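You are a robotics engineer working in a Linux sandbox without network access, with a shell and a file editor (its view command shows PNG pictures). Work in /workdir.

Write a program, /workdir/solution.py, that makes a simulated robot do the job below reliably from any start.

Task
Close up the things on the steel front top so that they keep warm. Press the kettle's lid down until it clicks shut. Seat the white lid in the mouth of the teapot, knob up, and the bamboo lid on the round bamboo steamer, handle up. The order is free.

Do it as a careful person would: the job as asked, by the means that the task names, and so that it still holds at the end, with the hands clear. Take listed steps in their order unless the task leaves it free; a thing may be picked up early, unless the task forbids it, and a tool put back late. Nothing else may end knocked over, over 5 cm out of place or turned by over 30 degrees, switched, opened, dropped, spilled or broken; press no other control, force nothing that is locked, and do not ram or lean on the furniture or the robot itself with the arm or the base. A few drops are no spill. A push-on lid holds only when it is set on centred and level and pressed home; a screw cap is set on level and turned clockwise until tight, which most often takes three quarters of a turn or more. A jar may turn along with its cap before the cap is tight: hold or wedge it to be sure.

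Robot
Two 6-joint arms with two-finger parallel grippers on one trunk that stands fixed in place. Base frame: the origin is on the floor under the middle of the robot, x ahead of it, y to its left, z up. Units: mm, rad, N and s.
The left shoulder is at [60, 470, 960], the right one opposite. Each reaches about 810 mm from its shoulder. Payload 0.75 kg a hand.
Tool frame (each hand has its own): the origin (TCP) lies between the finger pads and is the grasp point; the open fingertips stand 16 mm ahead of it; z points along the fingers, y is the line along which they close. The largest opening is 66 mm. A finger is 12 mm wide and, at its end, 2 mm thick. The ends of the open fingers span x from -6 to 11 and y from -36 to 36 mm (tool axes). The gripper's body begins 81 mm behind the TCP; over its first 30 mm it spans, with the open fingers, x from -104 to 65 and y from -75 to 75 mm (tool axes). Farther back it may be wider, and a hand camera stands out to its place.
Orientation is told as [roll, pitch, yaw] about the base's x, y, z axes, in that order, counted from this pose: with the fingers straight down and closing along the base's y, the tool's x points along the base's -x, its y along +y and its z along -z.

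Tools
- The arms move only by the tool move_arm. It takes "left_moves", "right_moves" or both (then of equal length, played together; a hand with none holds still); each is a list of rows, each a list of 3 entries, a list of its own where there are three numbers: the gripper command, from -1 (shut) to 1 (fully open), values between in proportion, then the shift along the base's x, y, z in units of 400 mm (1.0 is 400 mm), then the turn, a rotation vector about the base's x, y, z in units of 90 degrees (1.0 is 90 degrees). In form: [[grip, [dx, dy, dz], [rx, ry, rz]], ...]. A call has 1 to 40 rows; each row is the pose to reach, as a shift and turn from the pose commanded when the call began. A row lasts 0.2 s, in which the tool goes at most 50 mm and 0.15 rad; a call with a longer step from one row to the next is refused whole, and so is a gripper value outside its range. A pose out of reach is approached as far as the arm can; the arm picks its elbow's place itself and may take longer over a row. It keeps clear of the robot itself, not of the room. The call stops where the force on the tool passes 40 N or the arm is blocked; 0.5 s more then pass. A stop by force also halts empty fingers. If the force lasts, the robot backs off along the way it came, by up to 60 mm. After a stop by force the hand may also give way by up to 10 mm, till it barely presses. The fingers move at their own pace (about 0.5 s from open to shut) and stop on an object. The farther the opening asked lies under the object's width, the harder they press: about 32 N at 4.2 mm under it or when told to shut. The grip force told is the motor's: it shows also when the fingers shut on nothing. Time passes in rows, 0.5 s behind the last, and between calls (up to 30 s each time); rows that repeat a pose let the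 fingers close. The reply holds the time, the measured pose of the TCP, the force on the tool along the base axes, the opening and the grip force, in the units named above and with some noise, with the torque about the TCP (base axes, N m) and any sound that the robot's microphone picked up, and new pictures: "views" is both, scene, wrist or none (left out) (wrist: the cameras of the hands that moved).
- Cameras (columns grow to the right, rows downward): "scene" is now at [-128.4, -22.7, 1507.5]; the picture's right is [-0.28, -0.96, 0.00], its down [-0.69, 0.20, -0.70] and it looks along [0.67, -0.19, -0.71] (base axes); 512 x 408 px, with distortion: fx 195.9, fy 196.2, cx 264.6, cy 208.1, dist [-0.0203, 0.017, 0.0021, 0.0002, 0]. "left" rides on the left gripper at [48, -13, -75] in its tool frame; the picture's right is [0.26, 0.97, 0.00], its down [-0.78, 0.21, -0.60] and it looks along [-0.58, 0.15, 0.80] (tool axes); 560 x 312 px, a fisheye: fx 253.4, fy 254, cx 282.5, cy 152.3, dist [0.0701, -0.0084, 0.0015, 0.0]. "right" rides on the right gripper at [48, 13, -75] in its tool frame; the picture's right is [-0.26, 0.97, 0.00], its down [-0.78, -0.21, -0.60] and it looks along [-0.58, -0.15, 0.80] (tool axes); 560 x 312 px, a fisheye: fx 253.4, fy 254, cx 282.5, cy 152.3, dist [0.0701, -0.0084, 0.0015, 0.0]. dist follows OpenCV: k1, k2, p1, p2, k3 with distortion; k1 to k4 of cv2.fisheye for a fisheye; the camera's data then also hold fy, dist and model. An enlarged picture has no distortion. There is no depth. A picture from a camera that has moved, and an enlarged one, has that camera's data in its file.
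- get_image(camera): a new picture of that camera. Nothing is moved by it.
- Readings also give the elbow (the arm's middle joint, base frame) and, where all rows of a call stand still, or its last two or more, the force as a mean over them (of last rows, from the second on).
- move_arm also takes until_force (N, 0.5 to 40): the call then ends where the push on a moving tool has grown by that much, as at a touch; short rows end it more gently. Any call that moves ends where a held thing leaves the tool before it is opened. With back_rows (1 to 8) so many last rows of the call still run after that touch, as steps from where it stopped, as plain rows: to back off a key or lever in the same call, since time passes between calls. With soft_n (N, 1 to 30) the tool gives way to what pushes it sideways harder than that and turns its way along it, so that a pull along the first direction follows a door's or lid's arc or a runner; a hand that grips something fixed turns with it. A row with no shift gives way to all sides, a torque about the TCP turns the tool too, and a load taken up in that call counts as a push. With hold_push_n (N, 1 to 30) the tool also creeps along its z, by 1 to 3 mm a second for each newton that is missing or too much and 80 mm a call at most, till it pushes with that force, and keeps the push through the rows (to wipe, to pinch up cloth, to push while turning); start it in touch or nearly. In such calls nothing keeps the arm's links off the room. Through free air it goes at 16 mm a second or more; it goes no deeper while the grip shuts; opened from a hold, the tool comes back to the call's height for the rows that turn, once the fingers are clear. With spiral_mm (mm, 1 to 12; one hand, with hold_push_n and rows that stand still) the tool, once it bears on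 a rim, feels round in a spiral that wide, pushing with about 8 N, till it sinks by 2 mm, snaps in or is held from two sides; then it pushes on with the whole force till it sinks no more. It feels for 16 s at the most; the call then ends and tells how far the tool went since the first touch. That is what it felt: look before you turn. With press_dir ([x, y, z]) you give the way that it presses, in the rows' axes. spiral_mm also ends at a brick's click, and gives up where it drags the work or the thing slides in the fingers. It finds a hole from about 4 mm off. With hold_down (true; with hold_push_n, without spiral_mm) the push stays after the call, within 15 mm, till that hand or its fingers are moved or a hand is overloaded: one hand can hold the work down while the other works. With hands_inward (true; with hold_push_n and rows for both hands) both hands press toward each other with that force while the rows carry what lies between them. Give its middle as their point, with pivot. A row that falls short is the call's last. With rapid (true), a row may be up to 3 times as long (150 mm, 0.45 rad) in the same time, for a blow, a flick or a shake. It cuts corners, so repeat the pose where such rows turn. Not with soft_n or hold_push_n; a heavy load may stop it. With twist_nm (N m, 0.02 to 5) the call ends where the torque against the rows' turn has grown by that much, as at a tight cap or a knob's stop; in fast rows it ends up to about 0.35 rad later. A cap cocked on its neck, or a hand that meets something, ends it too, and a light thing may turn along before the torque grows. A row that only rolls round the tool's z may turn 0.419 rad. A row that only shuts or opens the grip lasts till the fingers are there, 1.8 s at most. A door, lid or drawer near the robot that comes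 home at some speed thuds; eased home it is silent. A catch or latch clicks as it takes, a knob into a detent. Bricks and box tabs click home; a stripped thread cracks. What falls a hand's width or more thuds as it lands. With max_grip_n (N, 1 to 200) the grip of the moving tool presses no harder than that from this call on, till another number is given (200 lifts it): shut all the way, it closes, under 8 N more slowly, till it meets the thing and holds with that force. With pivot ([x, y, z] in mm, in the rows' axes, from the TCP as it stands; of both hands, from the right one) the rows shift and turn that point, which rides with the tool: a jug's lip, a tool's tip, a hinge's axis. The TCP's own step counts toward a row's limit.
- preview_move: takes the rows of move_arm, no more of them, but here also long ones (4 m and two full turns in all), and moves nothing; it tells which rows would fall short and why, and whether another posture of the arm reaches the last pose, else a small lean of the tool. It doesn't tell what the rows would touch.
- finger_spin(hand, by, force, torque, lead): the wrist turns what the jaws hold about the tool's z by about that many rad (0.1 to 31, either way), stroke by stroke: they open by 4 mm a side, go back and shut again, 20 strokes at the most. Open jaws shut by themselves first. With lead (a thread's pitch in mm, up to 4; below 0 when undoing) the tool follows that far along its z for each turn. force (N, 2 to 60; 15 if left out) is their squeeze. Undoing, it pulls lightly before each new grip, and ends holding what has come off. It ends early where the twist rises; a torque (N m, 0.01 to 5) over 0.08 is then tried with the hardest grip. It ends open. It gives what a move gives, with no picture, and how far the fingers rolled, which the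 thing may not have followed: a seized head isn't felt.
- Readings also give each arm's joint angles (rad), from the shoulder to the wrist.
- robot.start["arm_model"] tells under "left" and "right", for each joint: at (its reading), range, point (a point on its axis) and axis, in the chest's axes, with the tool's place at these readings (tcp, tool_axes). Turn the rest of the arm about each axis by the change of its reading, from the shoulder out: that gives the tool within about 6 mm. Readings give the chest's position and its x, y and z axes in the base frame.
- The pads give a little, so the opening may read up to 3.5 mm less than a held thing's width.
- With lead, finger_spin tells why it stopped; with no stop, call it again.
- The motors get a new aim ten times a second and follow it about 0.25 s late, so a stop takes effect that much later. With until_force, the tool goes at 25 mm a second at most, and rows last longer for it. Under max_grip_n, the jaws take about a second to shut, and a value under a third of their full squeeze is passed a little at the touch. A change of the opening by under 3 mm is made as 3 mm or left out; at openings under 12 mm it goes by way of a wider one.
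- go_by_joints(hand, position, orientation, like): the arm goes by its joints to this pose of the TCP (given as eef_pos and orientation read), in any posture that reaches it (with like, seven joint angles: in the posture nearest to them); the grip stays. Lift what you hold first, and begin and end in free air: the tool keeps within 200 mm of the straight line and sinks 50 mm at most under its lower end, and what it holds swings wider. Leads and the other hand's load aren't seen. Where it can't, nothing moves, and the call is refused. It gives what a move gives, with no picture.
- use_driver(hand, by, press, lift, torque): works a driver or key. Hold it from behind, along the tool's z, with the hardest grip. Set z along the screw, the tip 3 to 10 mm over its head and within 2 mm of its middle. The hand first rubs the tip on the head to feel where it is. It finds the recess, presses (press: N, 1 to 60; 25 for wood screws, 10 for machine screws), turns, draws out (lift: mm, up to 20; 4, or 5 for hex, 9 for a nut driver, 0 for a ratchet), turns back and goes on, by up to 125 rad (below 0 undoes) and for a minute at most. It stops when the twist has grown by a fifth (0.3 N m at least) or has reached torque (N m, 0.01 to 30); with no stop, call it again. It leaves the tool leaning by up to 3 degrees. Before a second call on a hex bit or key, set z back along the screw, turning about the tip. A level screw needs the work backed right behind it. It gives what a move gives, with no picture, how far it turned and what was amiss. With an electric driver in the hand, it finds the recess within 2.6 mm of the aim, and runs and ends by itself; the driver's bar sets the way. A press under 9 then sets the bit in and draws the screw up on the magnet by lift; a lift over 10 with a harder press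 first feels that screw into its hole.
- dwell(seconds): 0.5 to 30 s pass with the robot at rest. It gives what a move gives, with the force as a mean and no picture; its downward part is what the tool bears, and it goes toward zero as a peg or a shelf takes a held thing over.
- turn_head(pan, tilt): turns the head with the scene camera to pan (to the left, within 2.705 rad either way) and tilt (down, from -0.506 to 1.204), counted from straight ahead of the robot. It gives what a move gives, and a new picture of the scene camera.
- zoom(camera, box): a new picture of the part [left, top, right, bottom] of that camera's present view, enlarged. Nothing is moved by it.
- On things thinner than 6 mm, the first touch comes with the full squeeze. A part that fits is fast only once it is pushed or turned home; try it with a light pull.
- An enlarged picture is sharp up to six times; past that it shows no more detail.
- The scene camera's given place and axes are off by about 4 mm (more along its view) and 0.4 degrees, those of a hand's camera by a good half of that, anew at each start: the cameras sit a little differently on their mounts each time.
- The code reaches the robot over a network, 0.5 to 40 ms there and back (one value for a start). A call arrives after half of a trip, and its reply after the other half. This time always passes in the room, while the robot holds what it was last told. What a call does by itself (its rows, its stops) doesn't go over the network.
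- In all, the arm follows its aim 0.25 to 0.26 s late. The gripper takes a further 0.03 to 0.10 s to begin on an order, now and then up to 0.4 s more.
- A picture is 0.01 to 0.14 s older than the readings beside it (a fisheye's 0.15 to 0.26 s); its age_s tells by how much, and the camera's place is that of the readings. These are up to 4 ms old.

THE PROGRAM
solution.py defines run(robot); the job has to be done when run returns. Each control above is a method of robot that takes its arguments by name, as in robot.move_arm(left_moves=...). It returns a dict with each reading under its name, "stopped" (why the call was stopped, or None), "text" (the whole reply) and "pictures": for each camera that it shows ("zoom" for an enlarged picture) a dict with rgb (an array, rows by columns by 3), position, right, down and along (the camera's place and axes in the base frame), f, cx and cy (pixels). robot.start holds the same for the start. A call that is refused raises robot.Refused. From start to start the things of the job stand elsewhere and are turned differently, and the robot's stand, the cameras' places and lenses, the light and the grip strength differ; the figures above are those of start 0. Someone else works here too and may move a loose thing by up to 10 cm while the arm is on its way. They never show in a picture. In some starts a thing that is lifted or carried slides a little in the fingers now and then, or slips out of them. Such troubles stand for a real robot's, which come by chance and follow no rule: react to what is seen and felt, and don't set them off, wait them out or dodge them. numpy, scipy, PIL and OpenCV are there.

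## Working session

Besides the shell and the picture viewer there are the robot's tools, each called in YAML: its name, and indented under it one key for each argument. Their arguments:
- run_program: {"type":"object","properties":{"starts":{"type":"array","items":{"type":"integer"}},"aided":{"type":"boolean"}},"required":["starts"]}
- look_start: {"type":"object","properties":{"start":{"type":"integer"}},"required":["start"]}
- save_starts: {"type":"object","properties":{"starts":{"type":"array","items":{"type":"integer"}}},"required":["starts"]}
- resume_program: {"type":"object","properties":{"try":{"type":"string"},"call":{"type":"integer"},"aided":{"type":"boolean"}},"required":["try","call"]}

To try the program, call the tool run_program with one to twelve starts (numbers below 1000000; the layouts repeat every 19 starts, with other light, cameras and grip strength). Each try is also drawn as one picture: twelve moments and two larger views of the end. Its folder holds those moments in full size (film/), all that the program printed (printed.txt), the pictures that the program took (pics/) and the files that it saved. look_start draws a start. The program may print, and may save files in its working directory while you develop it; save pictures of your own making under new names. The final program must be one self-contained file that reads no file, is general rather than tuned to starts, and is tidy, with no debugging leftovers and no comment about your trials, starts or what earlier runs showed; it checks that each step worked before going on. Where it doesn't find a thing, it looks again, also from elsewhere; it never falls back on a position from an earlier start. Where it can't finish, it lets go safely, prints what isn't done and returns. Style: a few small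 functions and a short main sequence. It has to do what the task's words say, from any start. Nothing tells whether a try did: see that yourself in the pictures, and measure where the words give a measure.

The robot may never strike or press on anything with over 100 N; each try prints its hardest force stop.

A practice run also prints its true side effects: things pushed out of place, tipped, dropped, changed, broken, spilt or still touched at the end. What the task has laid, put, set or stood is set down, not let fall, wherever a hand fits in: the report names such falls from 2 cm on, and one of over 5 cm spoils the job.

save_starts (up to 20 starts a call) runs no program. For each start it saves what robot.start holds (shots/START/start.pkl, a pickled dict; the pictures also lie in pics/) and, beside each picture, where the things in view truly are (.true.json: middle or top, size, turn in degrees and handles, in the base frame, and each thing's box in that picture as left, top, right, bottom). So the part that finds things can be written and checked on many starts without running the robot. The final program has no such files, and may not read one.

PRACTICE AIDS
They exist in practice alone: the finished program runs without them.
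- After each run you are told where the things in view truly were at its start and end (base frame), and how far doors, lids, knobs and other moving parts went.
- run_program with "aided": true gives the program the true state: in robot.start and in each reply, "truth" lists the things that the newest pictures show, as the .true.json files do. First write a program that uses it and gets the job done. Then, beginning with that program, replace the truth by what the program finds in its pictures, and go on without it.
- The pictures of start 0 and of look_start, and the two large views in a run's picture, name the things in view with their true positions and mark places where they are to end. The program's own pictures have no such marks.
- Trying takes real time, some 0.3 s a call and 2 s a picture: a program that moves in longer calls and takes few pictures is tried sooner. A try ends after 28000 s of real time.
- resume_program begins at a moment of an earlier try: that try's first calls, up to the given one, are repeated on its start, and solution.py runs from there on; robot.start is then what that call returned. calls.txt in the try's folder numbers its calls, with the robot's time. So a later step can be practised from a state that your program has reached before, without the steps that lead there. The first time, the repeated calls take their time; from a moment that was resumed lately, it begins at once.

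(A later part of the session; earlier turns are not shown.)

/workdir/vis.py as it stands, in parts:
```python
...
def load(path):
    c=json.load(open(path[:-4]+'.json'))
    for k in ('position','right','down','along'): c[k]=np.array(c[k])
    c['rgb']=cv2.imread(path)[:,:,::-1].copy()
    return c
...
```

```bash
cd /workdir; cat p5.py; cat dev.py; cat lib.py
```

```text
# ---------------------------------------------------------------- the job

PINCH = np.array([3.5, 0, 7])     # the middle of the fingers' gripping faces, in tool axes
FINGERTIP = np.array([5, 0, 15])
HINGE = np.array([0, -62, 199])   # of the kettle's lid, in the kettle's frame


@dataclass
class Cover:
    """A lid with its vessel; heights count from the foot of each."""
    name: str
    lid: Shape
    vessel: Shape
    handle: float                 # height of the knob or strap
    width: float                  # what the grip reads on it
    seat: float                   # height of the seated lid's foot in the vessel
    push: float                   # force that presses the lid home
    standoff: float               # distance of the watching hand


TEAPOT_COVER = Cover('teapot', WHITE_LID, TEAPOT, 36, 18, 111.5, 15, 170)
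STEAMER_COVER = Cover('steamer', BAMBOO_LID, STEAMER, 50, 7.5, 63, 0, 290)


def shut_kettle(head, arm):
    """Push the lid over along its arc with shut fingers and press it down beside its knob."""
    for force in (14, 22, 30):
        kettle = head.find(KETTLE, .3)
        if kettle is None:
            return False
        near = -np.sign(kettle.axes[0, 0])
        axes = aim(bearing(-near * kettle.axes[:, 0]), 35)

        def arc(degrees):
            angle = np.radians(degrees)
            return kettle.at(*(HINGE + [30 * near, 80 * np.cos(angle), 80 * np.sin(angle)])) - axes @ FINGERTIP

        arm.opening = 0
        arm.go(arc(115) + [-60, 0, 100], axes)
        if all(arm.go(arc(degrees), axes, 6 if degrees > 90 else 30, 15) for degrees in (115, 80, 50, 25)):
            arm.step(-45 * UP, pace=4, until_force=force)
        arm.step([-40, 0, 100])
        arm.park()
        if arm.clicked:
            return True
    return False


def holds(arm, cover):
    return abs(arm.read('grip_width') - cover.width) < 4


def pick(arm, cover, lid, axes):
    """Close in on the lid's handle by the hand's own camera and grip it. Gives the lid as held, or None."""
    def station(back, up):
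        return lid.at(0, 0, cover.handle + up) - axes @ PINCH - back * unit(axes[:, 2] * [1, 1, 0])

    arm.opening = 66
    arm.go(station(65, 200), axes)
    for back, up, half in ((65, 55, 30), (20, 22, 12)):
        arm.go(station(back, up), axes, 5)
        lid = seek(arm.view(), lid, half, (10, 10, 10, 3), wires=True)
        if lid.match < .35:
            return None
        arm.opening = 45
    arm.go(station(0, 10), axes, 3, 10)
    for _ in range(5):
        arm.go(station(0, 1), axes, 1.5, 5)
        lid = seek(arm.view(), lid, 6, (5, 5, 5, 2), wires=True)
        miss = station(0, 0) - arm.place
        NOTE('miss', miss)  #DBG
        if lid.match > .3 and np.hypot(*miss[:2]) < 2.5 and -3.5 < miss[2] < 1:
            arm.grip(0)
            return lid if holds(arm, cover) else None
    return None


def watch(arm, cover, vessel):
    """Stand off from a vessel so that its rim shows between the open fingers."""
    rim = vessel.at(0, 0, vessel.shape.height)
    axes = aim(bearing(rim - arm.shoulder), 42)
    place = rim - axes @ unit(np.array([-48, 13 * arm.sign, 75])) * cover.standoff
    arm.opening = 66
    arm.go(place + 110 * UP, axes)
    arm.go(place, axes, 8)


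def sight(watcher, cover, lid, vessel, box):
    """Fit the lid and the vessel in one enlarged picture."""
    view = watcher.zoom(box)
    vessel = seek(view, vessel, 3, (3, 3, 3, 1), behind=[lid])
    lid = seek(view, lid, 8, (6, 6, 6, 3), behind=[vessel])
    off = vessel.local(lid.place) - cover.seat * UP
    NOTE('off', off, 'lean', np.degrees(swing(lid.axes[:, 2], vessel.axes[:, 2])))  #DBG
    return lid, vessel, off


def seat(arm, watcher, cover, vessel, axes):
    depth = vessel.shape.height - cover.seat
    above = vessel.at(0, 0, vessel.shape.height + cover.handle) - axes @ PINCH
    arm.go(np.r_[arm.place[:2], above[2] + 35], axes, pace=15)
    arm.go(above + 30 * UP, axes, 8, 15)
    wide = watcher.view()
    lid = Thing(cover.lid, arm.place + axes @ PINCH - cover.handle * UP)
    seen = seek(wide, vessel, 40, (15, 15, 15, 4), behind=[lid])
    lid = seek(wide, lid.moved(seen.place - vessel.place), 25, (12, 12, 12, 4), behind=[seen])
    vessel = seen
    box = wide.box(vessel.at(0, 0, vessel.shape.height - 5), vessel.shape.radius * .85 + 40)
    for gap in (18, 10, 5, 5, 5, 5, 5, 5):
        lid, vessel, off = sight(watcher, cover, lid, vessel, box)
        turn = swing(lid.axes[:, 2], vessel.axes[:, 2])
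        if np.hypot(*off[:2]) < 1.2 and off[2] - depth < 8 and np.linalg.norm(turn) < .035:
            break
        turn = turn * (np.linalg.norm(turn) > .02)
        before = arm.place
        arm.step(vessel.axes @ ((depth + gap) * UP - off) + np.cross(turn, cover.handle * UP), turn, 6)
        lid = lid.moved(arm.place - before - np.cross(turn, cover.handle * UP), turn)
    for extra in (0, 6):
        before = arm.place
        arm.step(vessel.axes @ -off - extra * UP, pace=3)
        lid, vessel, off = sight(watcher, cover, lid.moved(arm.place - before), vessel, box)
    if cover.push:
        arm.step(np.zeros(3), rows=8, hold_push_n=cover.push, press_dir=[0, 0, -1])
        lid, vessel, off = sight(watcher, cover, lid, vessel, box)
    arm.grip(40)
    arm.step(25 * UP - 25 * axes[:, 2], pace=10)
    lid, vessel, off = sight(watcher, cover, lid, vessel, box)


def put_on(head, arm, watcher, cover):
    vessel = head.find(cover.vessel, .4)
    lid = head.find(cover.lid, .4)
    if cover.lid.wires:
        heading, tilt = (bearing(lid.axes[:, 0]) + 55) % 180 - 55, 20
        axes = aim(bearing(vessel.place - arm.shoulder), tilt)
    else:
        heading, hover = -15, vessel.at(0, 0, vessel.shape.height + 70) - arm.shoulder
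        tilt = next((t for t in range(30, 55) if np.linalg.norm(hover - 200 * aim(heading, t)[:, 2]) < 555), 55)
        axes = aim(heading, tilt)
    watch(watcher, cover, vessel)
    lid = pick(arm, cover, lid, aim(heading, tilt))
    if lid is not None:
        arm.step(45 * UP, pace=10)
        seat(arm, watcher, cover, vessel, axes)
    arm.park()
    watcher.park()


def run(robot):
    robot = Logged(robot)  #DBG
    head, left, right = Head(robot), Arm(robot, 'left'), Arm(robot, 'right')
    left.park()
    right.park()
    shut_kettle(head, left)
    put_on(head, left, right, TEAPOT_COVER)
    put_on(head, right, left, STEAMER_COVER)
import pickle, json, time
np.set_printoptions(precision=1,suppress=True,linewidth=160)
DBG=None
NAMES={WHITE_LID:'teapot lid',TEAPOT:'teapot',BAMBOO_LID:'steamer lid',STEAMER:'bamboo steamer',KETTLE:'kettle',FINGERS:'fingers'}
def NOTE(*a):
    if DBG: DBG.f.write('   # '+' '.join(str(x) for x in a)+'\n'); DBG.f.flush()
def desc(t): return f"{t.place} lean {t.axes[:2,2]*57.3} m{t.match:.2f}"
def SHOW(view,guess,found,parts):
    if not DBG: return
    n=view.picture.get('n',0); name=NAMES.get(found.shape,'?')
    NOTE(f'c{n:03d}',name,desc(found),'off guess',found.place-guess.place)
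    DBG.fits.append((n,name,view.eye,guess.place,guess.axes,found.place,found.axes,found.match,{k:([(NAMES[t.shape],t.place,t.axes) for t in v] if k=='behind' else v) for k,v in parts.items()}))
    pickle.dump(DBG.fits,open('fits.pkl','wb'))
class Logged:
    def __init__(s,robot):
        global DBG
        s.r=robot; s.start=robot.start; s.Refused=robot.Refused; s.n=0; s.log=[]; s.fits=[]; s.truth={t['name']:t for t in robot.start.get('truth',[])}; s.f=open('moves.txt','w'); DBG=s
    def __getattr__(s,name):
        def call(**k):
            r=getattr(s.r,name)(**k); s.n+=1; line=f'{s.n} {name[:4]} '
            for t in r.get('truth',[]) or []:
                o=s.truth.get(t['name'],{}); s.truth[t['name']]=t
                if (o.get('centre'),o.get('tilt'))!=(t['centre'],t.get('tilt')): line+=f"[{t['name']} {[int(c) for c in t['centre']]}/{t.get('tilt',t.get('now'))}] "
            s.log.append((s.n,name,k,{a:b for a,b in r.items() if a!='pictures'})); pickle.dump(s.log,open('log.pkl','wb'))
            for c,p in (r.get('pictures') or {}).items():
                p['n']=s.n; cv2.imwrite(f'c{s.n:03d}.png',p['rgb'][:,:,::-1]); json.dump({a:(np.array(b).tolist()) for a,b in p.items() if a!='rgb'},open(f'c{s.n:03d}.json','w'))
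            extra=[l[:110] for l in r['text'].split('\n') if not l.startswith(('left_','right_','time_s','chest','head','left joints','right joints','stops so far'))]
            for h in ('left','right'):
                if h+'_moves' in k:
                    row=k[h+'_moves'][-1]
                    line+=f"{h[0].upper()} n{len(k[h+'_moves'])} d{np.array(row[1])*400} -> {np.array(r[h+'_eef_pos'])} {np.degrees(r[h+'_orientation']).round().astype(int)} F{np.array(r[h+'_contact_force']).round().astype(int)} w{r[h+'_grip_width']} "
            line+=' '.join(f'{a}={b}' if a!='camera' else b for a,b in k.items() if not a.endswith('moves') and a!='box')+f" {extra if (name=='move_arm' and extra) else [e for e in extra if 'heard' in e] or ''}"
            s.f.write(' '.join(line.split())+'\n'); s.f.flush()
            return r
        return call


import json,pickle,sys,cv2,numpy as np
[exec(open(f'/workdir/{f}.py').read(),globals()) for f in ('p1','p2','p3','p4','dev','p5')]
np.set_printoptions(precision=1,suppress=True,linewidth=170)
def pic(f):
    p=json.load(open(f[:-4]+'.json')); p['rgb']=cv2.imread(f)[:,:,::-1].copy(); return p
def V(f): return View(pic(f))
def bright(im):
    g=np.percentile(im,98); return (255*np.clip(im/g,0,1)**0.7).astype(np.uint8)
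def canvas(v): return bright(v.picture['rgb'][:,:,::-1].copy())
def draw(im,v,t,col=(0,255,0),**parts):
    P,_=t.outline(v.eye,max(4/v.scale(t.place),1),**parts)
    for p in v.project(P): 
        if abs(p).max()<5000: cv2.circle(im,(int(p[0]*16),int(p[1]*16)),12,col,-1,cv2.LINE_AA,4)
    return im
def LOG(run): return {n:(name,k,r) for n,name,k,r in pickle.load(open(f'/workdir/runs/{run}/log.pkl','rb'))}
def tool(log,n,side):
    while side+'_eef_pos' not in log[n][2]: n-=1
    r=log[n][2]; return np.array(r[side+'_eef_pos']),Rotation.from_euler('xyz',r[side+'_orientation']).as_matrix()@TOOL_DOWN
def truth(log,n,name):
    while True:
        for t in log[n][2].get('truth') or []:
            if t['name']==name: return t
        n-=1
def tile(ims,cols,out='/workdir/m.png'):
    W=max(i.shape[1] for i in ims); rows=[]
    for r in range(0,len(ims),cols):
        H=max(i.shape[0] for i in ims[r:r+cols]); M=np.zeros((H,W*cols,3),np.uint8)
        for k,i in enumerate(ims[r:r+cols]): M[:i.shape[0],k*W:k*W+i.shape[1]]=i
        rows.append(M)
    cv2.imwrite(out,np.vstack(rows))
```

```bash
cd /workdir; ls runs; ls runs/010_start2 | head -80; sed -e 's/\[white rice[^]]*\][^]]*\]//g' -e 's/\[steel basin[^]]*\][^]]*\]//g' runs/010_start2/moves.txt | cut -c1-230 | head -150
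```

```text
002_start1
003_start3
004_start3
005_start2
006_start3
007_start3
008_start1
008_start3
009_start2
010_start2
c003.json
c003.png
c004.json
c004.png
c005.json
c005.png
c006.json
c006.png
c015.json
c015.png
c016.json
c016.png
c017.json
c017.png
c018.json
c018.png
c019.json
c019.png
c020.json
c020.png
c021.json
c021.png
c022.json
c022.png
c027.json
c027.png
c029.json
c029.png
c033.json
c033.png
c036.json
c036.png
c041.json
c041.png
c042.json
c042.png
c044.json
c044.png
c046.json
c046.png
c048.json
c048.png
c050.json
c050.png
c052.json
c052.png
c054.json
c054.png
c056.json
c056.png
c059.json
c059.png
c061.json
c061.png
c063.json
c063.png
c066.json
c066.png
c071.json
c071.png
c072.json
c072.png
c073.json
c073.png
c074.json
c074.png
c075.json
c075.png
c076.json
c076.png
c077.json
c077.png
c078.json
c078.png
c083.json
c083.png
c085.json
c085.png
c091.json
c091.png
   # c000 fingers [ 225.6  682.9 1169. ] lean [-1.1 -1.2] m0.87 off guess [-0.2 -0.7 -4.2]
   # c000 fingers [ 302.9 -470.1 1159.6] lean [-0.4 -0.1] m0.90 off guess [ 2.  -0.1  1.2]
1 move [kettle [510, 279, 898]/0] [kettle switch [413, 255, 822]/0.0] L n6 d[ 62.3 -167.1 -10.6] -> [ 289.7 515. 1163.6] [ 1 -10 0] F[11 2 12] w66.0
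2 move R n2 d[-14.6 -50.6 3.6] -> [ 290.1 -520.2 1163.1] [ 0 -10 0] F[ 9 -2 11] w66.0
3 turn pan=-0.1 tilt=0.8
4 zoom scene
5 zoom scene
6 zoom scene
   # c004 kettle [521.  311.6 799.9] lean [-0. -0.] m0.35 off guess [-4.  -3.4 -0.1]
   # c005 kettle [586.6  99.  800. ] lean [-0.  0.] m0.17 off guess [-8.4  4.   0. ]
   # c006 kettle [ 572.6 -668.7  800.1] lean [-0.1 -0.1] m0.13 off guess [  7.6 -13.7   0.1]
   # turned 4 0.57 0.07
7 move L n12 d[ 145.1 -301.1 28.6] -> [ 430.2 214.7 1186. ] [ 1 -36 3] F[ -9 10 -10] w0.0
8 move  L n9 d[ 64.6 0.2 -105.1] -> [ 496.9 213.4 1088.4] [ 0 -36 4] F[ 2 -3 8] w0.0
9 move [kettle lid [511, 307, 999]/-0.0] L n4 d[-10.8 50.8 23.4] -> [ 491.5 261.2 1094.4] [ 0 -36 4] F[ 15 -12 6] w0.0 ['heard: click']
10 move L n3 d[ -4.2 37.4 -19. ] -> [ 485.6 299.7 1079.3] [ 0 -36 5] F[ 15 -10 5] w0.0
11 move L n3 d[ 0.2 19.9 -31.4] -> [ 484.3 321. 1046.9] [ 0 -35 4] F[15 -9 4] w0.0
12 move [kettle switch [414, 255, 822]/0.0] L n16 d[ 2.9 -1.5 -61.9] -> [ 481.9 322.5 1023.3] [ 0 -35 4] F[-9 4 -5] w0.0 until_force=14 ['stopped in row 13 (left hand): the force on the tool changed by as much as was asked; the co
13 move L n5 d[-40.4 -1.7 123. ] -> [ 447.2 316.8 1134.7] [ 0 -35 4] F[ 2 1 -9] w0.0
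14 move L n9 d[-158.5 206.3 18.2] -> [ 288. 525.9 1164.9] [ -1 -10 1] F[ 1 0 -10] w0.0
15 turn pan=-0.1 tilt=0.8
16 zoom scene
17 zoom scene
18 zoom scene
   # c016 teapot [551.   90.8 800.5] lean [-0.3 -0.1] m0.69 off guess [1.  0.8 0.5]
   # c017 teapot [680.8 110.1 800.2] lean [-0.  0.] m0.27 off guess [-9.2  0.1  0.2]
   # c018 teapot [ 416.6 -353.1  800. ] lean [-0.1  0. ] m0.27 off guess [ 1.6 -3.1 -0. ]
19 turn pan=-0.1 tilt=0.8
20 zoom scene
21 zoom scene
22 zoom scene
   # c020 teapot lid [431.1 150.8 800.9] lean [-0.4 -0.1] m0.90 off guess [-3.9 -4.2  0.9]
   # c021 teapot lid [673.  106.7 800. ] lean [0. 0.] m0.38 off guess [-2.  -3.3  0. ]
   # c022 teapot lid [ 679.4 -413.4  800. ] lean [0.1 0. ] m0.20 off guess [ 4.4 -3.4  0. ]
23 move R n18 d[135.4 506.1 -89. ] -> [ 424. -18.8 1065.7] [ 0 -41 48] F[-10 -14 -6] w66.0
24 move   R n4 d[ -0.6 1.3 -109.4] -> [424.4 -15.6 965.2] [ 0 -42 49] F[4 3 6] w66.0
25 move   L n13 d[ 72.6 -361.3 -118.7] -> [ 357.5 172.7 1047.1] [ 2 -36 -16] F[-7 11 -4] w65.6
26 move   L n6 d[ 8.5 -0.3 -154.3] -> [364.4 163.3 899.1] [ 0 -34 -15] F[-1 -1 6] w65.6
27 get_   left
   # c027 teapot lid [412.5 149.8 798.2] lean [1.7 0.9] m0.82 off guess [-18.7  -1.   -2.7]
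28 move   L n2 d[ 33.1 -12.2 -29.4] -> [393.2 157.3 866.2] [ 0 -34 -15] F[-9 10 4] w44.7
29 get_   left
   # c029 teapot lid [417.6 149.2 796.3] lean [1.4 1. ] m0.82 off guess [ 5.1 -0.7 -1.8]
30 move   L n4 d[ 24.5 -7.1 -16.1] -> [419.1 149.4 848.5] [ 0 -34 -14] F[-10 9 4] w44.7
31 move   L n4 d[ -6.7 4.9 -13. ] -> [417.6 151.6 841.6] [ 0 -34 -15] F[ 2 -2 6] w44.7
32 move   L n2 d[ 4.1 -6.1 4.9] -> [417.9 150.6 840. ] [ 0 -34 -15] F[-8 11 4] w44.7
33 get_   left
   # c033 teapot lid [414.9 151.6 800.2] lean [1.  0.9] m0.68 off guess [-2.7  2.5  3.9]
   # miss [-3.3  1.9  4. ]
34 move   L n4 d[-4.7 4.4 17.4] -> [413.9 151.1 843.8] [ 1 -34 -15] F[ 11 -12 -9] w44.7
35 move   L n1 d[2.2 1.2 1.5] -> [415. 151.8 845.8] [ 0 -34 -15] F[ 10 -14 -8] w44.7
36 get_   left
   # c036 teapot lid [415.2 151.4 800.6] lean [1.1 1.1] m0.74 off guess [ 0.3 -0.3  0.4]
   # miss [-0.1  0.5 -1.4]
37 move   L n1 d[0. 0. 0.] -> [414.5 152.6 845.5] [ 0 -34 -15] F[ 6 -7 -2] w18.5
38 move [teapot lid [423, 150, 864]/0]   L n6 d[ 4.5 -3.1 50.3] -> [418. 151.8 889.6] [ 0 -34 -15] F[ -1 1 -12] w18.5
39 move [teapot lid [426, 148, 973]/0]   L n8 d[ -0. -0. 108.6] -> [420.5 149.6 998.1] [ 0 -34 -15] F[ 1 0 -11] w18.5
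40 move [teapot lid [554, 87, 958]/1]    L n10 d[129.9 -59.8 -23.1] -> [549.8 88.3 991.2] [ 0 -34 -15] F[-19 18 -7] w18.5
41 get_    right
   # c041 teapot [536.5  96.7 804.4] lean [-2.3 -0.2] m0.81 off guess [-14.5   5.9   3.9]
   # c041 teapot lid [539.9  97.2 945.4] lean [-0.9 -0.3] m0.84 off guess [ 3.7  3.2 -5.9]
42 zoom [teapot lid [555, 87, 958]/1]    right
   # c042 teapot [536.7  96.9 804.3] lean [-2.3  0.1] m0.66 off guess [ 0.2  0.3 -0. ]
   # c042 teapot lid [548.2  97.3 943.9] lean [-1.4 -1. ] m0.80 off guess [ 8.2  0.1 -1.5]
   # off [17.1  0.1 27.5] lean [-1.1 -0.9 -0. ]
43 move [teapot lid [537, 85, 949]/1]    L n5 d[-21.6 -0.3 14.6] -> [533.3 86.3 982.2] [ -1 -35 -15] F[ 21 -21 2] w18.5
44 zoom [teapot lid [537, 85, 948]/1]    right
   # c044 teapot [536.8  97.  804.6] lean [-2.4 -0.1] m0.63 off guess [0.  0.1 0.2]
   # c044 teapot lid [532.7  94.7 932.7] lean [-1.7 -0.7] m0.77 off guess [ 0.5  0.2 -2.2]
   # off [ 1.4 -2.  16.7] lean [-0.6 -0.7 -0. ]
45 move [teapot lid [535, 86, 950]/1]    L n1 d[-1.2 2.3 0.7] -> [531. 87.9 983.1] [ -1 -34 -15] F[ 20 -20 1] w18.5
46 zoom    right
   # c046 teapot [536.8  97.1 804.6] lean [-2.5 -0.1] m0.66 off guess [0.1 0.  0.1]
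   # c046 teapot lid [529.5  95.6 934.8] lean [-1.9 -0.6] m0.76 off guess [-0.9 -0.7  1.2]
   # off [-1.6 -1.2 18.9] lean [-0.5 -0.6 -0. ]
47 move [teapot lid [536, 89, 941]/1]    L n5 d[ 3.9 2.3 -29.2] -> [532.1 90.7 974.2] [ -1 -35 -15] F[-3 1 0] w18.5
48 zoom    right
   # c048 teapot [536.8  97.  804.5] lean [-2.5 -0.1] m0.66 off guess [-0.  -0.  -0.1]
   # c048 teapot lid [530.1  98.5 926.2] lean [-1.9 -0.4] m0.76 off guess [-0.6  0.   0.3]
   # off [-1.5  1.7 10.4] lean [-0.3 -0.6 -0. ]
49 move [teapot lid [538, 89, 950]/0]    L n2 d[ 3.1 -2.9 8.4] -> [534. 90.3 983.6] [ -1 -35 -15] F[-17 17 -5] w18.5
50 zoom [teapot lid [539, 89, 951]/0]    right
   # c050 teapot [536.8  97.  804.6] lean [-2.5 -0.1] m0.62 off guess [-0.   0.   0.1]
   # c050 teapot lid [531.5  99.  932.8] lean [-2.  -0.4] m0.80 off guess [-0.4  0.9 -2.8]
   # off [ 0.3  2.1 16.8] lean [-0.3 -0.4 -0. ]
51 move [teapot lid [539, 84, 952]/1]    L n2 d[-1.4 -5.2 -5. ] -> [534.6 85.9 985.6] [ -2 -36 -14] F[ 3 -3 5] w18.5
52 zoom    right
   # c052 teapot [536.7  96.9 804.5] lean [-2.4 -0. ] m0.68 off guess [-0.  -0.1 -0.1]
   # c052 teapot lid [533.7  93.9 938. ] lean [-2.8  0.4] m0.74 off guess [ 1.6 -0.7  3.2]
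   # off [ 2.7 -2.9 22.1] lean [0.5 0.4 0. ]
53 move [teapot lid [535, 86, 936]/0]    L n2 d[-4.6 5.7 8.3] -> [531.3 88.2 969.9] [ -1 -35 -15] F[ 18 -18 1] w18.5
54 zoom    right
   # c054 teapot [536.7  97.  804.5] lean [-2.4 -0.1] m0.67 off guess [-0.   0.   0.1]
   # c054 teapot lid [530.2  95.2 924.7] lean [-2.2  0.1] m0.80 off guess [-0.3 -1.   2.4]
   # off [-1.5 -1.6  8.9] lean [ 0.1 -0.2  0. ]
55 move [teapot lid [537, 90, 938]/0]    L n2 d[4.4 2. 9.9] -> [532.8 91.4 971.6] [ -1 -35 -15] F[ 0 0 -10] w18.5
56 zoom    right
   # c056 teapot [536.6  96.8 804.6] lean [-2.5 -0. ] m0.65 off guess [-0.2 -0.2  0.1]
   # c056 teapot lid [530.5  99.  923.2] lean [-1.9 -0.3] m0.77 off guess [-1.1  0.6 -3.2]
   # off [-0.9  2.3  7.3] lean [-0.3 -0.6 -0. ]
57 move [teapot lid [537, 88, 945]/0]    L n4 d[ -0.2 -4.1 -17.7] -> [533.1 90. 978.2] [ -1 -35 -14] F[-14 15 -6] w18.5
58 move [teapot lid [540, 84, 943]/1]    L n3 d[ 1.9 -3.5 -7. ] -> [535.2 86.1 976.4] [ -2 -36 -14] F[-5 6 3] w18.5
59 zoom    right
   # c059 teapot [536.6  96.7 804.7] lean [-2.4 -0.1] m0.66 off guess [-0.  -0.1  0.1]
   # c059 teapot lid [534.1  94.1 928.8] lean [-2.8  0.3] m0.77 off guess [1.1 0.4 0.8]
   # off [ 2.8 -2.4 12.6] lean [0.4 0.3 0. ]
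60 move [teapot lid [538, 87, 929]/0]    L n7 d[ -4.7 4.9 -18.6] -> [534.1 89.2 961.8] [ -1 -36 -15] F[ 12 -11 12] w18.5
61 zoom    right
   # c061 teapot [537.6  98.  804.2] lean [-3.1 -1.2] m0.59 off guess [ 1.   1.2 -0.4]
   # c061 teapot lid [532.5  95.6 914.6] lean [-1.7  0.2] m0.74 off guess [-0.5 -1.7  0.3]
   # off [ 1.  -0.1 -1. ] lean [ 1.4 -1.4  0. ]
62 move [teapot lid [539, 86, 929]/1] [teapot [540, 93, 860]/1]    L n8 d[0. 0. 0.] -> [535.3 88.5 962. ] [ -2 -38 -14] F[ 8 -8 18] w18.5 hold_push_n=15 press_dir=[0, 0, -1]
63 zoom    right
   # c063 teapot [537.7  97.5 804.7] lean [-2.8 -1.2] m0.62 off guess [ 0.1 -0.4  0.5]
   # c063 teapot lid [534.5  96.4 914.5] lean [-1.4  0.5] m0.73 off guess [ 2.   0.9 -0.1]
   # off [ 2.2  1.2 -1.7] lean [ 1.7 -1.4  0.1]
64 move [teapot lid [538, 87, 929]/0] [teapot [540, 93, 859]/0]    L n1 d[0. 0. 0.] -> [535.3 89. 962.4] [ -2 -38 -14] F[ 3 -2 2] w39.6 ["left hand out of reach, approached as far as the arm can: row 1 (row 1: the arm can't take t
65 move [teapot lid [537, 88, 929]/0]    L n8 d[-11.6 2.2 70.3] -> [519. 92.7 983.4] [ -2 -38 -14] F[ 0 1 -9] w39.6
66 zoom    right
   # c066 teapot [538.3  96.8 804.5] lean [-3.7 -0.8] m0.60 off guess [ 0.6 -0.7 -0.2]
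   # c066 teapot lid [531.   95.7 914.8] lean [-2.   0.3] m0.83 off guess [-3.5 -0.7  0.3]
   # off [-0.1  0.5 -1. ] lean [ 1.1 -1.8  0. ]
67 move   L n6 d[-101.8 2.8 129.4] -> [ 421.2 89.4 1121.5] [ -1 -38 -15] F[ 1 0 -8] w39.6
68 move   L n16 d[-130.5 434.1 31.4] -> [ 289.4 527. 1175.2] [ -1 -11 1] F[ -5 -2 -12] w39.6
69 move R n7 d[ -2.5 2.2 183.1] -> [ 422.8 -8.6 1126. ] [ 0 -43 49] F[ -6 -8 -10] w66.0
70 move R n18 d[-135.4 -519.6 48.5] -> [ 284.1 -530.2 1191.8] [ 1 -13 0] F[ -6 3 -12] w66.0
71 turn pan=-0.1 tilt=0.8
72 zoom scene
73 zoom scene
74 zoom scene
   # c072 bamboo steamer [ 473.1 -139.6  800.3] lean [-0.4 -0.2] m0.66 off guess [-1.9  0.4  0.3]
   # c073 bamboo steamer [ 402.5 -375.8  799.5] lean [ 0.4 -0. ] m0.28 off guess [-2.5 -0.8 -0.5]
   # c074 bamboo steamer [702.9 124.7 800.1] lean [0. 0.] m0.17 off guess [ 2.9 -5.3  0.1]
75 turn pan=-0.1 tilt=0.8
76 zoom scene
77 zoom scene
78 zoom scene
   # c076 steamer lid [ 439.4 -398.7  800.6] lean [-0.5  0. ] m0.95 off guess [-0.6  1.3  0.6]
   # c077 steamer lid [ 527.7 -152.5  800.2] lean [0.1 0. ] m0.49 off guess [-2.3 -2.5  0.2]
   # c078 steamer lid [ 467.4 -138.5  799.7] lean [-0.1  0. ] m0.46 off guess [-2.6  1.5 -0.3]
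   # turned 88 0.41 0.12
79 move L n16 d[ -13.5 -464.6 -114.1] -> [ 273.3 68.9 1057.9] [ 1 -43 -56] F[-5 13 -4] w65.6
80 move L n4 d[ 10.1 1.4 -118.2] -> [282.8 64.7 949.9] [ 1 -42 -56] F[ 1 -3 5] w65.6
81 move [purple cloth [685, -379, 797]/None] R n15 d[ 152.1 68.3 -138.7] -> [ 436.5 -464.8 1053.9] [ 1 -20 87] F[-15 2 -8] w66.0
82 move R n5 d[ -1.8 2.3 -145.9] -> [ 438.7 -460. 913.4] [ 0 -20 88] F[ 3 -1 7] w66.0
83 get_ right
   # c083 steamer lid [ 428.4 -402.2  789. ] lean [-2.   0.5] m0.80 off guess [-11.   -3.5 -11.5]
84 move R n3 d[-13.4 39.4 -44.6] -> [ 424.7 -423. 869.5] [ 0 -20 89] F[ 4 -1 6] w45.1
85 get_ right
   # c085 steamer lid [ 426.5 -396.8  795.7] lean [-2.1  0.7] m0.58 off guess [-1.9  5.4  6.7]
```

View /workdir/start0/pics/000_scene.png

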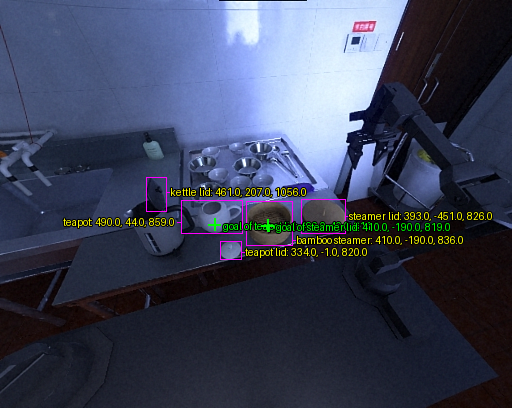

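```bash
cd /workdir; sed -e 's/\[white rice[^]]*\][^]]*\]//g' -e 's/\[steel basin[^]]*\][^]]*\]//g' runs/010_start2/moves.txt | cut -c1-200 | sed -n '150,260p'; python3 - <<'E'
import pickle
L=pickle.load(open('/workdir/runs/010_start2/log.pkl','rb'))
for n,name,k,r in L:
    if n in (12,62,64): print(n,r['text']); print(r.keys())
E
```

```text
   # c085 steamer lid [ 426.5 -396.8  795.7] lean [-2.1  0.7] m0.58 off guess [-1.9  5.4  6.7]
86 move R n3 d[-0.4 27.8 -6.1] -> [ 423.2 -395.3 862.9] [ 0 -20 88] F[ 3 -1 6] w45.1
87 move [steamer lid [428, -399, 826]/0] R n2 d[ 1.4 -0. -8.5] -> [ 425.7 -394.7 857.7] [ -1 -20 88] F[ 1 -2 11] w44.4
88 move R n1 d[-1. -1.2 -3.3] -> [ 426.2 -394.8 857.2] [ -1 -20 88] F[ 4 -2 18] w43.8
89 move [steamer lid [428, -398, 826]/0] R n1 d[-2.7 0.5 -2.1] -> [ 425.9 -394.8 857.1] [ -1 -20 88] F[-1 -4 17] w44.4
90 move R n1 d[ 4.3 -0.4 0.8] -> [ 426. -394.4 857.3] [ -1 -20 88] F[-13 -2 16] w44.4
91 get_ right
   # c091 steamer lid [ 429.4 -400.4  800.2] lean [-1.9  0.9] m0.57 off guess [ 2.9 -3.6  4.5]
   # miss [ 1.8 -4.4  0.7]
92 move R n2 d[ 2.1 -6.2 1.7] -> [ 426.4 -394.7 857.4] [ 0 -20 88] F[-14 3 14] w44.2
93 move [steamer lid [429, -400, 826]/0] R n1 d[ 1.3 -4.1 1.6] -> [ 427.1 -396.4 857.6] [ 0 -20 89] F[-14 5 13] w44.2
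94 move [steamer lid [431, -407, 826]/0] R n3 d[ 1.5 -2.9 12.1] -> [ 428.3 -403.3 858. ] [ -1 -20 88] F[14 2 0] w44.9
95 move R n2 d[-1.1 6.4 0.8] -> [ 427.9 -403.1 858.1] [ -1 -19 87] F[16 -2 0] w45.3
96 get_ right
   # c096 steamer lid [ 431.8 -408.2  800.8] lean [-2.1  0.6] m0.60 off guess [ 2.4 -7.8  0.5]
   # miss [ 2.1 -3.7  0.4]
97 move [steamer lid [430, -407, 826]/0] R n3 d[ 3.1 -5. -8.3] -> [ 426.5 -404. 858.2] [ 1 -20 88] F[-16 2 5] w44.2
98 move [steamer lid [432, -408, 826]/0] R n2 d[ 6.7 -3.3 5.7] -> [ 431.3 -408.8 858.4] [ 0 -20 88] F[-12 1 1] w45.1
99 move R n2 d[-5.9 3.9 5.9] -> [ 429.5 -407.2 858.5] [ 0 -20 88] F[16 -2 -3] w45.1
100 get_ right
   # c100 steamer lid [ 431.9 -409.7  800.9] lean [-2.1  0.4] m0.60 off guess [ 0.  -1.5  0.1]
   # miss [ 0.6 -1.3  0.1]
101 move [steamer lid [428, -408, 826]/0] R n1 d[0. 0. 0.] -> [ 428.7 -406.6 858.2] [ 0 -19 88] F[3 0 0] w7.5
102 move [steamer lid [432, -407, 868]/0] R n5 d[ 4.9 0.5 49.4] -> [ 432.4 -405.7 900.7] [ 1 -20 88] F[ -1 -1 -11] w7.5
103 move [steamer lid [430, -409, 930]/3] R n8 d[-4.2 -0.3 58.6] -> [ 432.6 -405.8 964.8] [ -1 -18 39] F[13 0 0] w7.5
104 move [steamer lid [472, -148, 916]/3]  R n19 d[ 42.5 266.4 -19.6] -> [ 472.2 -141.9 950. ] [ 0 -19 39] F[-15 -12 -4] w7.5
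105 get_   left
   # c105 bamboo steamer [ 457.7 -143.8  806.4] lean [0.3 1. ] m0.73 off guess [-15.4  -4.3   6.1]
   # c105 steamer lid [ 466.6 -151.3  898.5] lean [0.9 4.2] m0.77 off guess [10.5 -4.6  0.2]
106 zoom   left
   # c106 bamboo steamer [ 457.6 -142.3  807.2] lean [0.2 1.1] m0.64 off guess [-0.1  1.6  0.8]
   # c106 steamer lid [ 469.7 -149.3  898.3] lean [0.3 4.5] m0.68 off guess [ 3.1  2.  -0.2]
   # off [11.7 -8.8 28. ] lean [ 3.4 -0.  -0. ]
107 move [steamer lid [462, -140, 912]/1]   R n4 d[-13.7 4.3 12.2] -> [ 462.5 -135.7 946.5] [ 2 -21 37] F[18 13 0] w7.5
108 zoom   left
   # c108 bamboo steamer [ 457.6 -142.2  807.2] lean [0.2 1.1] m0.64 off guess [-0.1  0.   0. ]
   # c108 steamer lid [ 460.5 -140.5  894.1] lean [-0.1  1.2] m0.65 off guess [ 0.5 -0.3 -0.7]
   # off [ 2.6  0.  23.9] lean [ 0.1  0.4 -0. ]
109 move [steamer lid [458, -140, 906]/1]   R n2 d[-2.6 -0.1 -5.8] -> [ 458.7 -136. 940.6] [ 2 -21 37] F[17 13 -1] w7.5
110 zoom   left
   # c110 bamboo steamer [ 457.6 -142.2  807.2] lean [0.3 1.1] m0.67 off guess [ 0.  0. -0.]
   # c110 steamer lid [ 456.4 -140.6  888.8] lean [-0.2  1. ] m0.67 off guess [-0.4  0.2  0.7]
   # off [-1.6  0.1 18.6] lean [-0.1  0.4 -0. ]
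111 move [steamer lid [459, -141, 902]/1]   R n5 d[ 2.2 -2. -25.4] -> [ 459.6 -137.1 935.8] [ 2 -22 37] F[4 3 5] w7.5
112 zoom [steamer lid [459, -141, 901]/1]   left
   # c112 bamboo steamer [ 457.7 -142.2  807.1] lean [0.3 1.1] m0.66 off guess [ 0.1 -0.  -0.1]
   # c112 steamer lid [ 457.4 -141.2  884.6] lean [-0.2  0.7] m0.66 off guess [0.1 0.5 0.6]
   # off [-0.7 -0.4 14.5] lean [-0.4  0.5 -0. ]
113 move [steamer lid [460, -141, 889]/0]   R n5 d[ 0.7 0.1 -14.5] -> [ 460.4 -136.7 923.1] [ 2 -22 37] F[ 3 3 10] w7.5
114 zoom   left
   # c114 bamboo steamer [ 458.2 -142.4  807.5] lean [0.6 0.6] m0.63 off guess [ 0.4 -0.2  0.4]
   # c114 steamer lid [ 458.  -141.9  870.9] lean [-0.4  1.7] m0.74 off guess [-0.2 -1.1 -1. ]
   # off [-0.8 -0.1  0.4] lean [ 1.1  1.  -0. ]
115 move [steamer lid [462, -140, 889]/0]   R n3 d[ 0.8 0.1 -6.4] -> [ 462.1 -135.5 923.1] [ 3 -23 37] F[ 1 1 15] w7.5
116 zoom   left
   # c116 bamboo steamer [ 458.  -142.1  807.5] lean [0.6 0.6] m0.63 off guess [-0.2  0.3 -0. ]
   # c116 steamer lid [ 457.7 -139.3  871.3] lean [-0.3  1.5] m0.68 off guess [-2.   1.4  0.4]
   # off [-1.   2.2  0.9] lean [ 1.   0.9 -0. ]
117 move [steamer lid [466, -145, 889]/0] [bamboo steamer [463, -143, 836]/0]   R n1 d[0. 0. 0.] -> [ 458.3 -130.5 923.6] [ 3 -23 38] F[-8 -1 10] w39.4
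118 move [steamer lid [465, -146, 889]/0]   R n8 d[-3. -2.2 74. ] -> [ 456.4 -140.7 965.1] [ 2 -22 38] F[-1 -1 -9] w40.5
119 zoom   left
   # c119 bamboo steamer [ 460.4 -145.2  807.4] lean [0.8 0.5] m0.62 off guess [ 2.4 -3.1 -0.1]
   # c119 steamer lid [ 460.7 -145.1  871.4] lean [-0.4  1.6] m0.74 off guess [ 3.  -5.8  0.1]
   # off [-0.6 -0.4  1. ] lean [ 1.   1.1 -0. ]
120 move R n6 d[-38. 1.9 154.9] -> [ 423.6 -133.2 1125.7] [ 2 -23 38] F[ -4 -6 -10] w40.5
121 move R n14 d[-136.7 -393. 47.3] -> [ 288.7 -531.6 1186.5] [ 1 -12 0] F[ 1 1 -10] w40.5
122 move L n7 d[ 2.5 -3.7 193.4] -> [ 290.7 58.3 1115.6] [ 1 -42 -57] F[ 0 -1 -9] w65.6
123 move L n16 d[ -4.1 468.2 50.8] -> [ 283.6 527.9 1191.9] [ -1 -13 0] F[ -8 -4 -13] w65.6
12 time_s: 20.4
left_eef_pos: [481.9, 322.5, 1023.3]
left_orientation: [0.002, -0.609, 0.066]
left_contact_force: [-8.7, 4.5, -4.8]
left_wrist_torque: [0.03, -0.14, -0.06]
left_grip_width: 0.0
left_gripper_force: 17.5
left_joint angles: [0.468, -0.017, 0.0, 1.838, -0.41, 0.826, 0.737]
left_elbow: [107.9, 446.0, 1261.2]
right_eef_pos: [289.2, -521.0, 1162.1]
right_orientation: [0.007, -0.182, -0.009]
right_contact_force: [-2.7, 2.3, -3.9]
right_wrist_torque: [-0.15, -0.22, -0.05]
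right_grip_width: 66.0
right_gripper_force: 0.1
right_joint angles: [-0.264, -0.464, 0.0, 1.682, 0.052, 1.751, -0.243]
right_elbow: [-18.0, -449.2, 1255.0]
left joints allow a turn about the tool's z of: [3.665, -2.269]
chest position: [0.1, -0.1, 960.0]
chest axes: [[1.0, 0.0, 0.0], [0.0, 1.0, 0.0], [0.0, 0.0, 1.0]]
head pan, tilt: [-0.101, 0.801]
stopped in row 13 (left hand): the force on the tool changed by as much as was asked; the commanded pose now lies on the row's line, as far along as the tool got
dict_keys(['stopped', 'text', 'time_s', 'left_eef_pos', 'left_orientation', 'left_contact_force', 'left_wrist_torque', 'left_grip_width', 'left_gripper_force', 'left_joint angles', 'left_elbow', 'right_eef_pos', 'right_orientation', 'right_contact_force', 'right_wrist_torque', 'right_grip_width', 'right_gripper_force', 'right_joint angles', 'right_elbow', "left joints allow a turn about the tool's z of", 'chest position', 'chest axes', 'head pan, tilt', 'stopped in row 13 (left hand)', 'truth'])
62 time_s: 81.7
left_eef_pos: [535.3, 88.5, 962.0]
left_orientation: [-0.033, -0.66, -0.253]
left_contact_force: [7.6, -8.5, 18.4]
left_mean force: [8.82, -9.08, 16.49]
left_wrist_torque: [0.36, 0.26, 0.16]
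left_grip_width: 18.5
left_gripper_force: 22.2
left_joint angles: [0.764, 0.538, 0.0, 1.26, -0.396, 0.777, 0.703]
left_elbow: [207.9, 327.9, 1186.8]
right_eef_pos: [423.7, -16.3, 957.7]
right_orientation: [-0.001, -0.726, 0.86]
right_contact_force: [-2.8, -3.2, 0.0]
right_mean force: [-2.73, -2.92, 0.45]
right_wrist_torque: [0.04, -0.1, 0.02]
right_grip_width: 66.0
right_gripper_force: 0.0
right_joint angles: [0.906, 0.389, 0.0, 1.548, -0.07, 0.48, 0.096]
right_elbow: [164.0, -337.0, 1215.1]
left joints allow a turn about the tool's z of: [3.665, -2.269]
chest position: [-0.3, -0.0, 960.0]
chest axes: [[1.0, 0.0, 0.0004], [0.0, 1.0, -0.0001], [-0.0004, 0.0001, 1.0]]
head pan, tilt: [-0.101, 0.801]
dict_keys(['stopped', 'text', 'time_s', 'left_eef_pos', 'left_orientation', 'left_contact_force', 'left_mean force', 'left_wrist_torque', 'left_grip_width', 'left_gripper_force', 'left_joint angles', 'left_elbow', 'right_eef_pos', 'right_orientation', 'right_contact_force', 'right_mean force', 'right_wrist_torque', 'right_grip_width', 'right_gripper_force', 'right_joint angles', 'right_elbow', "left joints allow a turn about the tool's z of", 'chest position', 'chest axes', 'head pan, tilt', 'truth'])
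64 time_s: 84.3
left_eef_pos: [535.3, 89.0, 962.4]
left_orientation: [-0.035, -0.662, -0.25]
left_contact_force: [2.6, -2.4, 2.2]
left_mean force: [1.77, -1.89, 1.64]
left_wrist_torque: [0.16, 0.33, 0.13]
left_grip_width: 39.6
left_gripper_force: 0.0
left_joint angles: [0.764, 0.536, 0.0, 1.264, -0.4, 0.775, 0.709]
left_elbow: [206.8, 328.0, 1187.9]
left hand out of reach, approached as far as the arm can: row 1 (row 1: the arm can't take that pose from this posture; short by 0.0 mm and 0.052 rad)
right_eef_pos: [423.8, -16.3, 957.5]
right_orientation: [-0.001, -0.726, 0.86]
right_contact_force: [-2.8, -1.9, 0.1]
right_mean force: [-2.24, -2.47, 0.49]
right_wrist_torque: [0.04, -0.11, 0.02]
right_grip_width: 66.0
right_gripper_force: 0.1
right_joint angles: [0.906, 0.391, 0.0, 1.548, -0.07, 0.48, 0.096]
right_elbow: [164.0, -337.0, 1215.1]
left joints allow a turn about the tool's z of: [3.665, -2.269]
chest position: [0.1, -0.1, 960.0]
chest axes: [[1.0, 0.0, 0.0], [0.0, 1.0, 0.0], [0.0, 0.0, 1.0]]
head pan, tilt: [-0.101, 0.801]
dict_keys(['stopped', 'text', 'time_s', 'left_eef_pos', 'left_orientation', 'left_contact_force', 'left_mean force', 'left_wrist_torque', 'left_grip_width', 'left_gripper_force', 'left_joint angles', 'left_elbow', 'left hand out of reach, approached as far as the arm can', 'right_eef_pos', 'right_orientation', 'right_contact_force', 'right_mean force', 'right_wrist_torque', 'right_grip_width', 'right_gripper_force', 'right_joint angles', 'right_elbow', "left joints allow a turn about the tool's z of", 'chest position', 'chest axes', 'head pan, tilt', 'truth'])
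```

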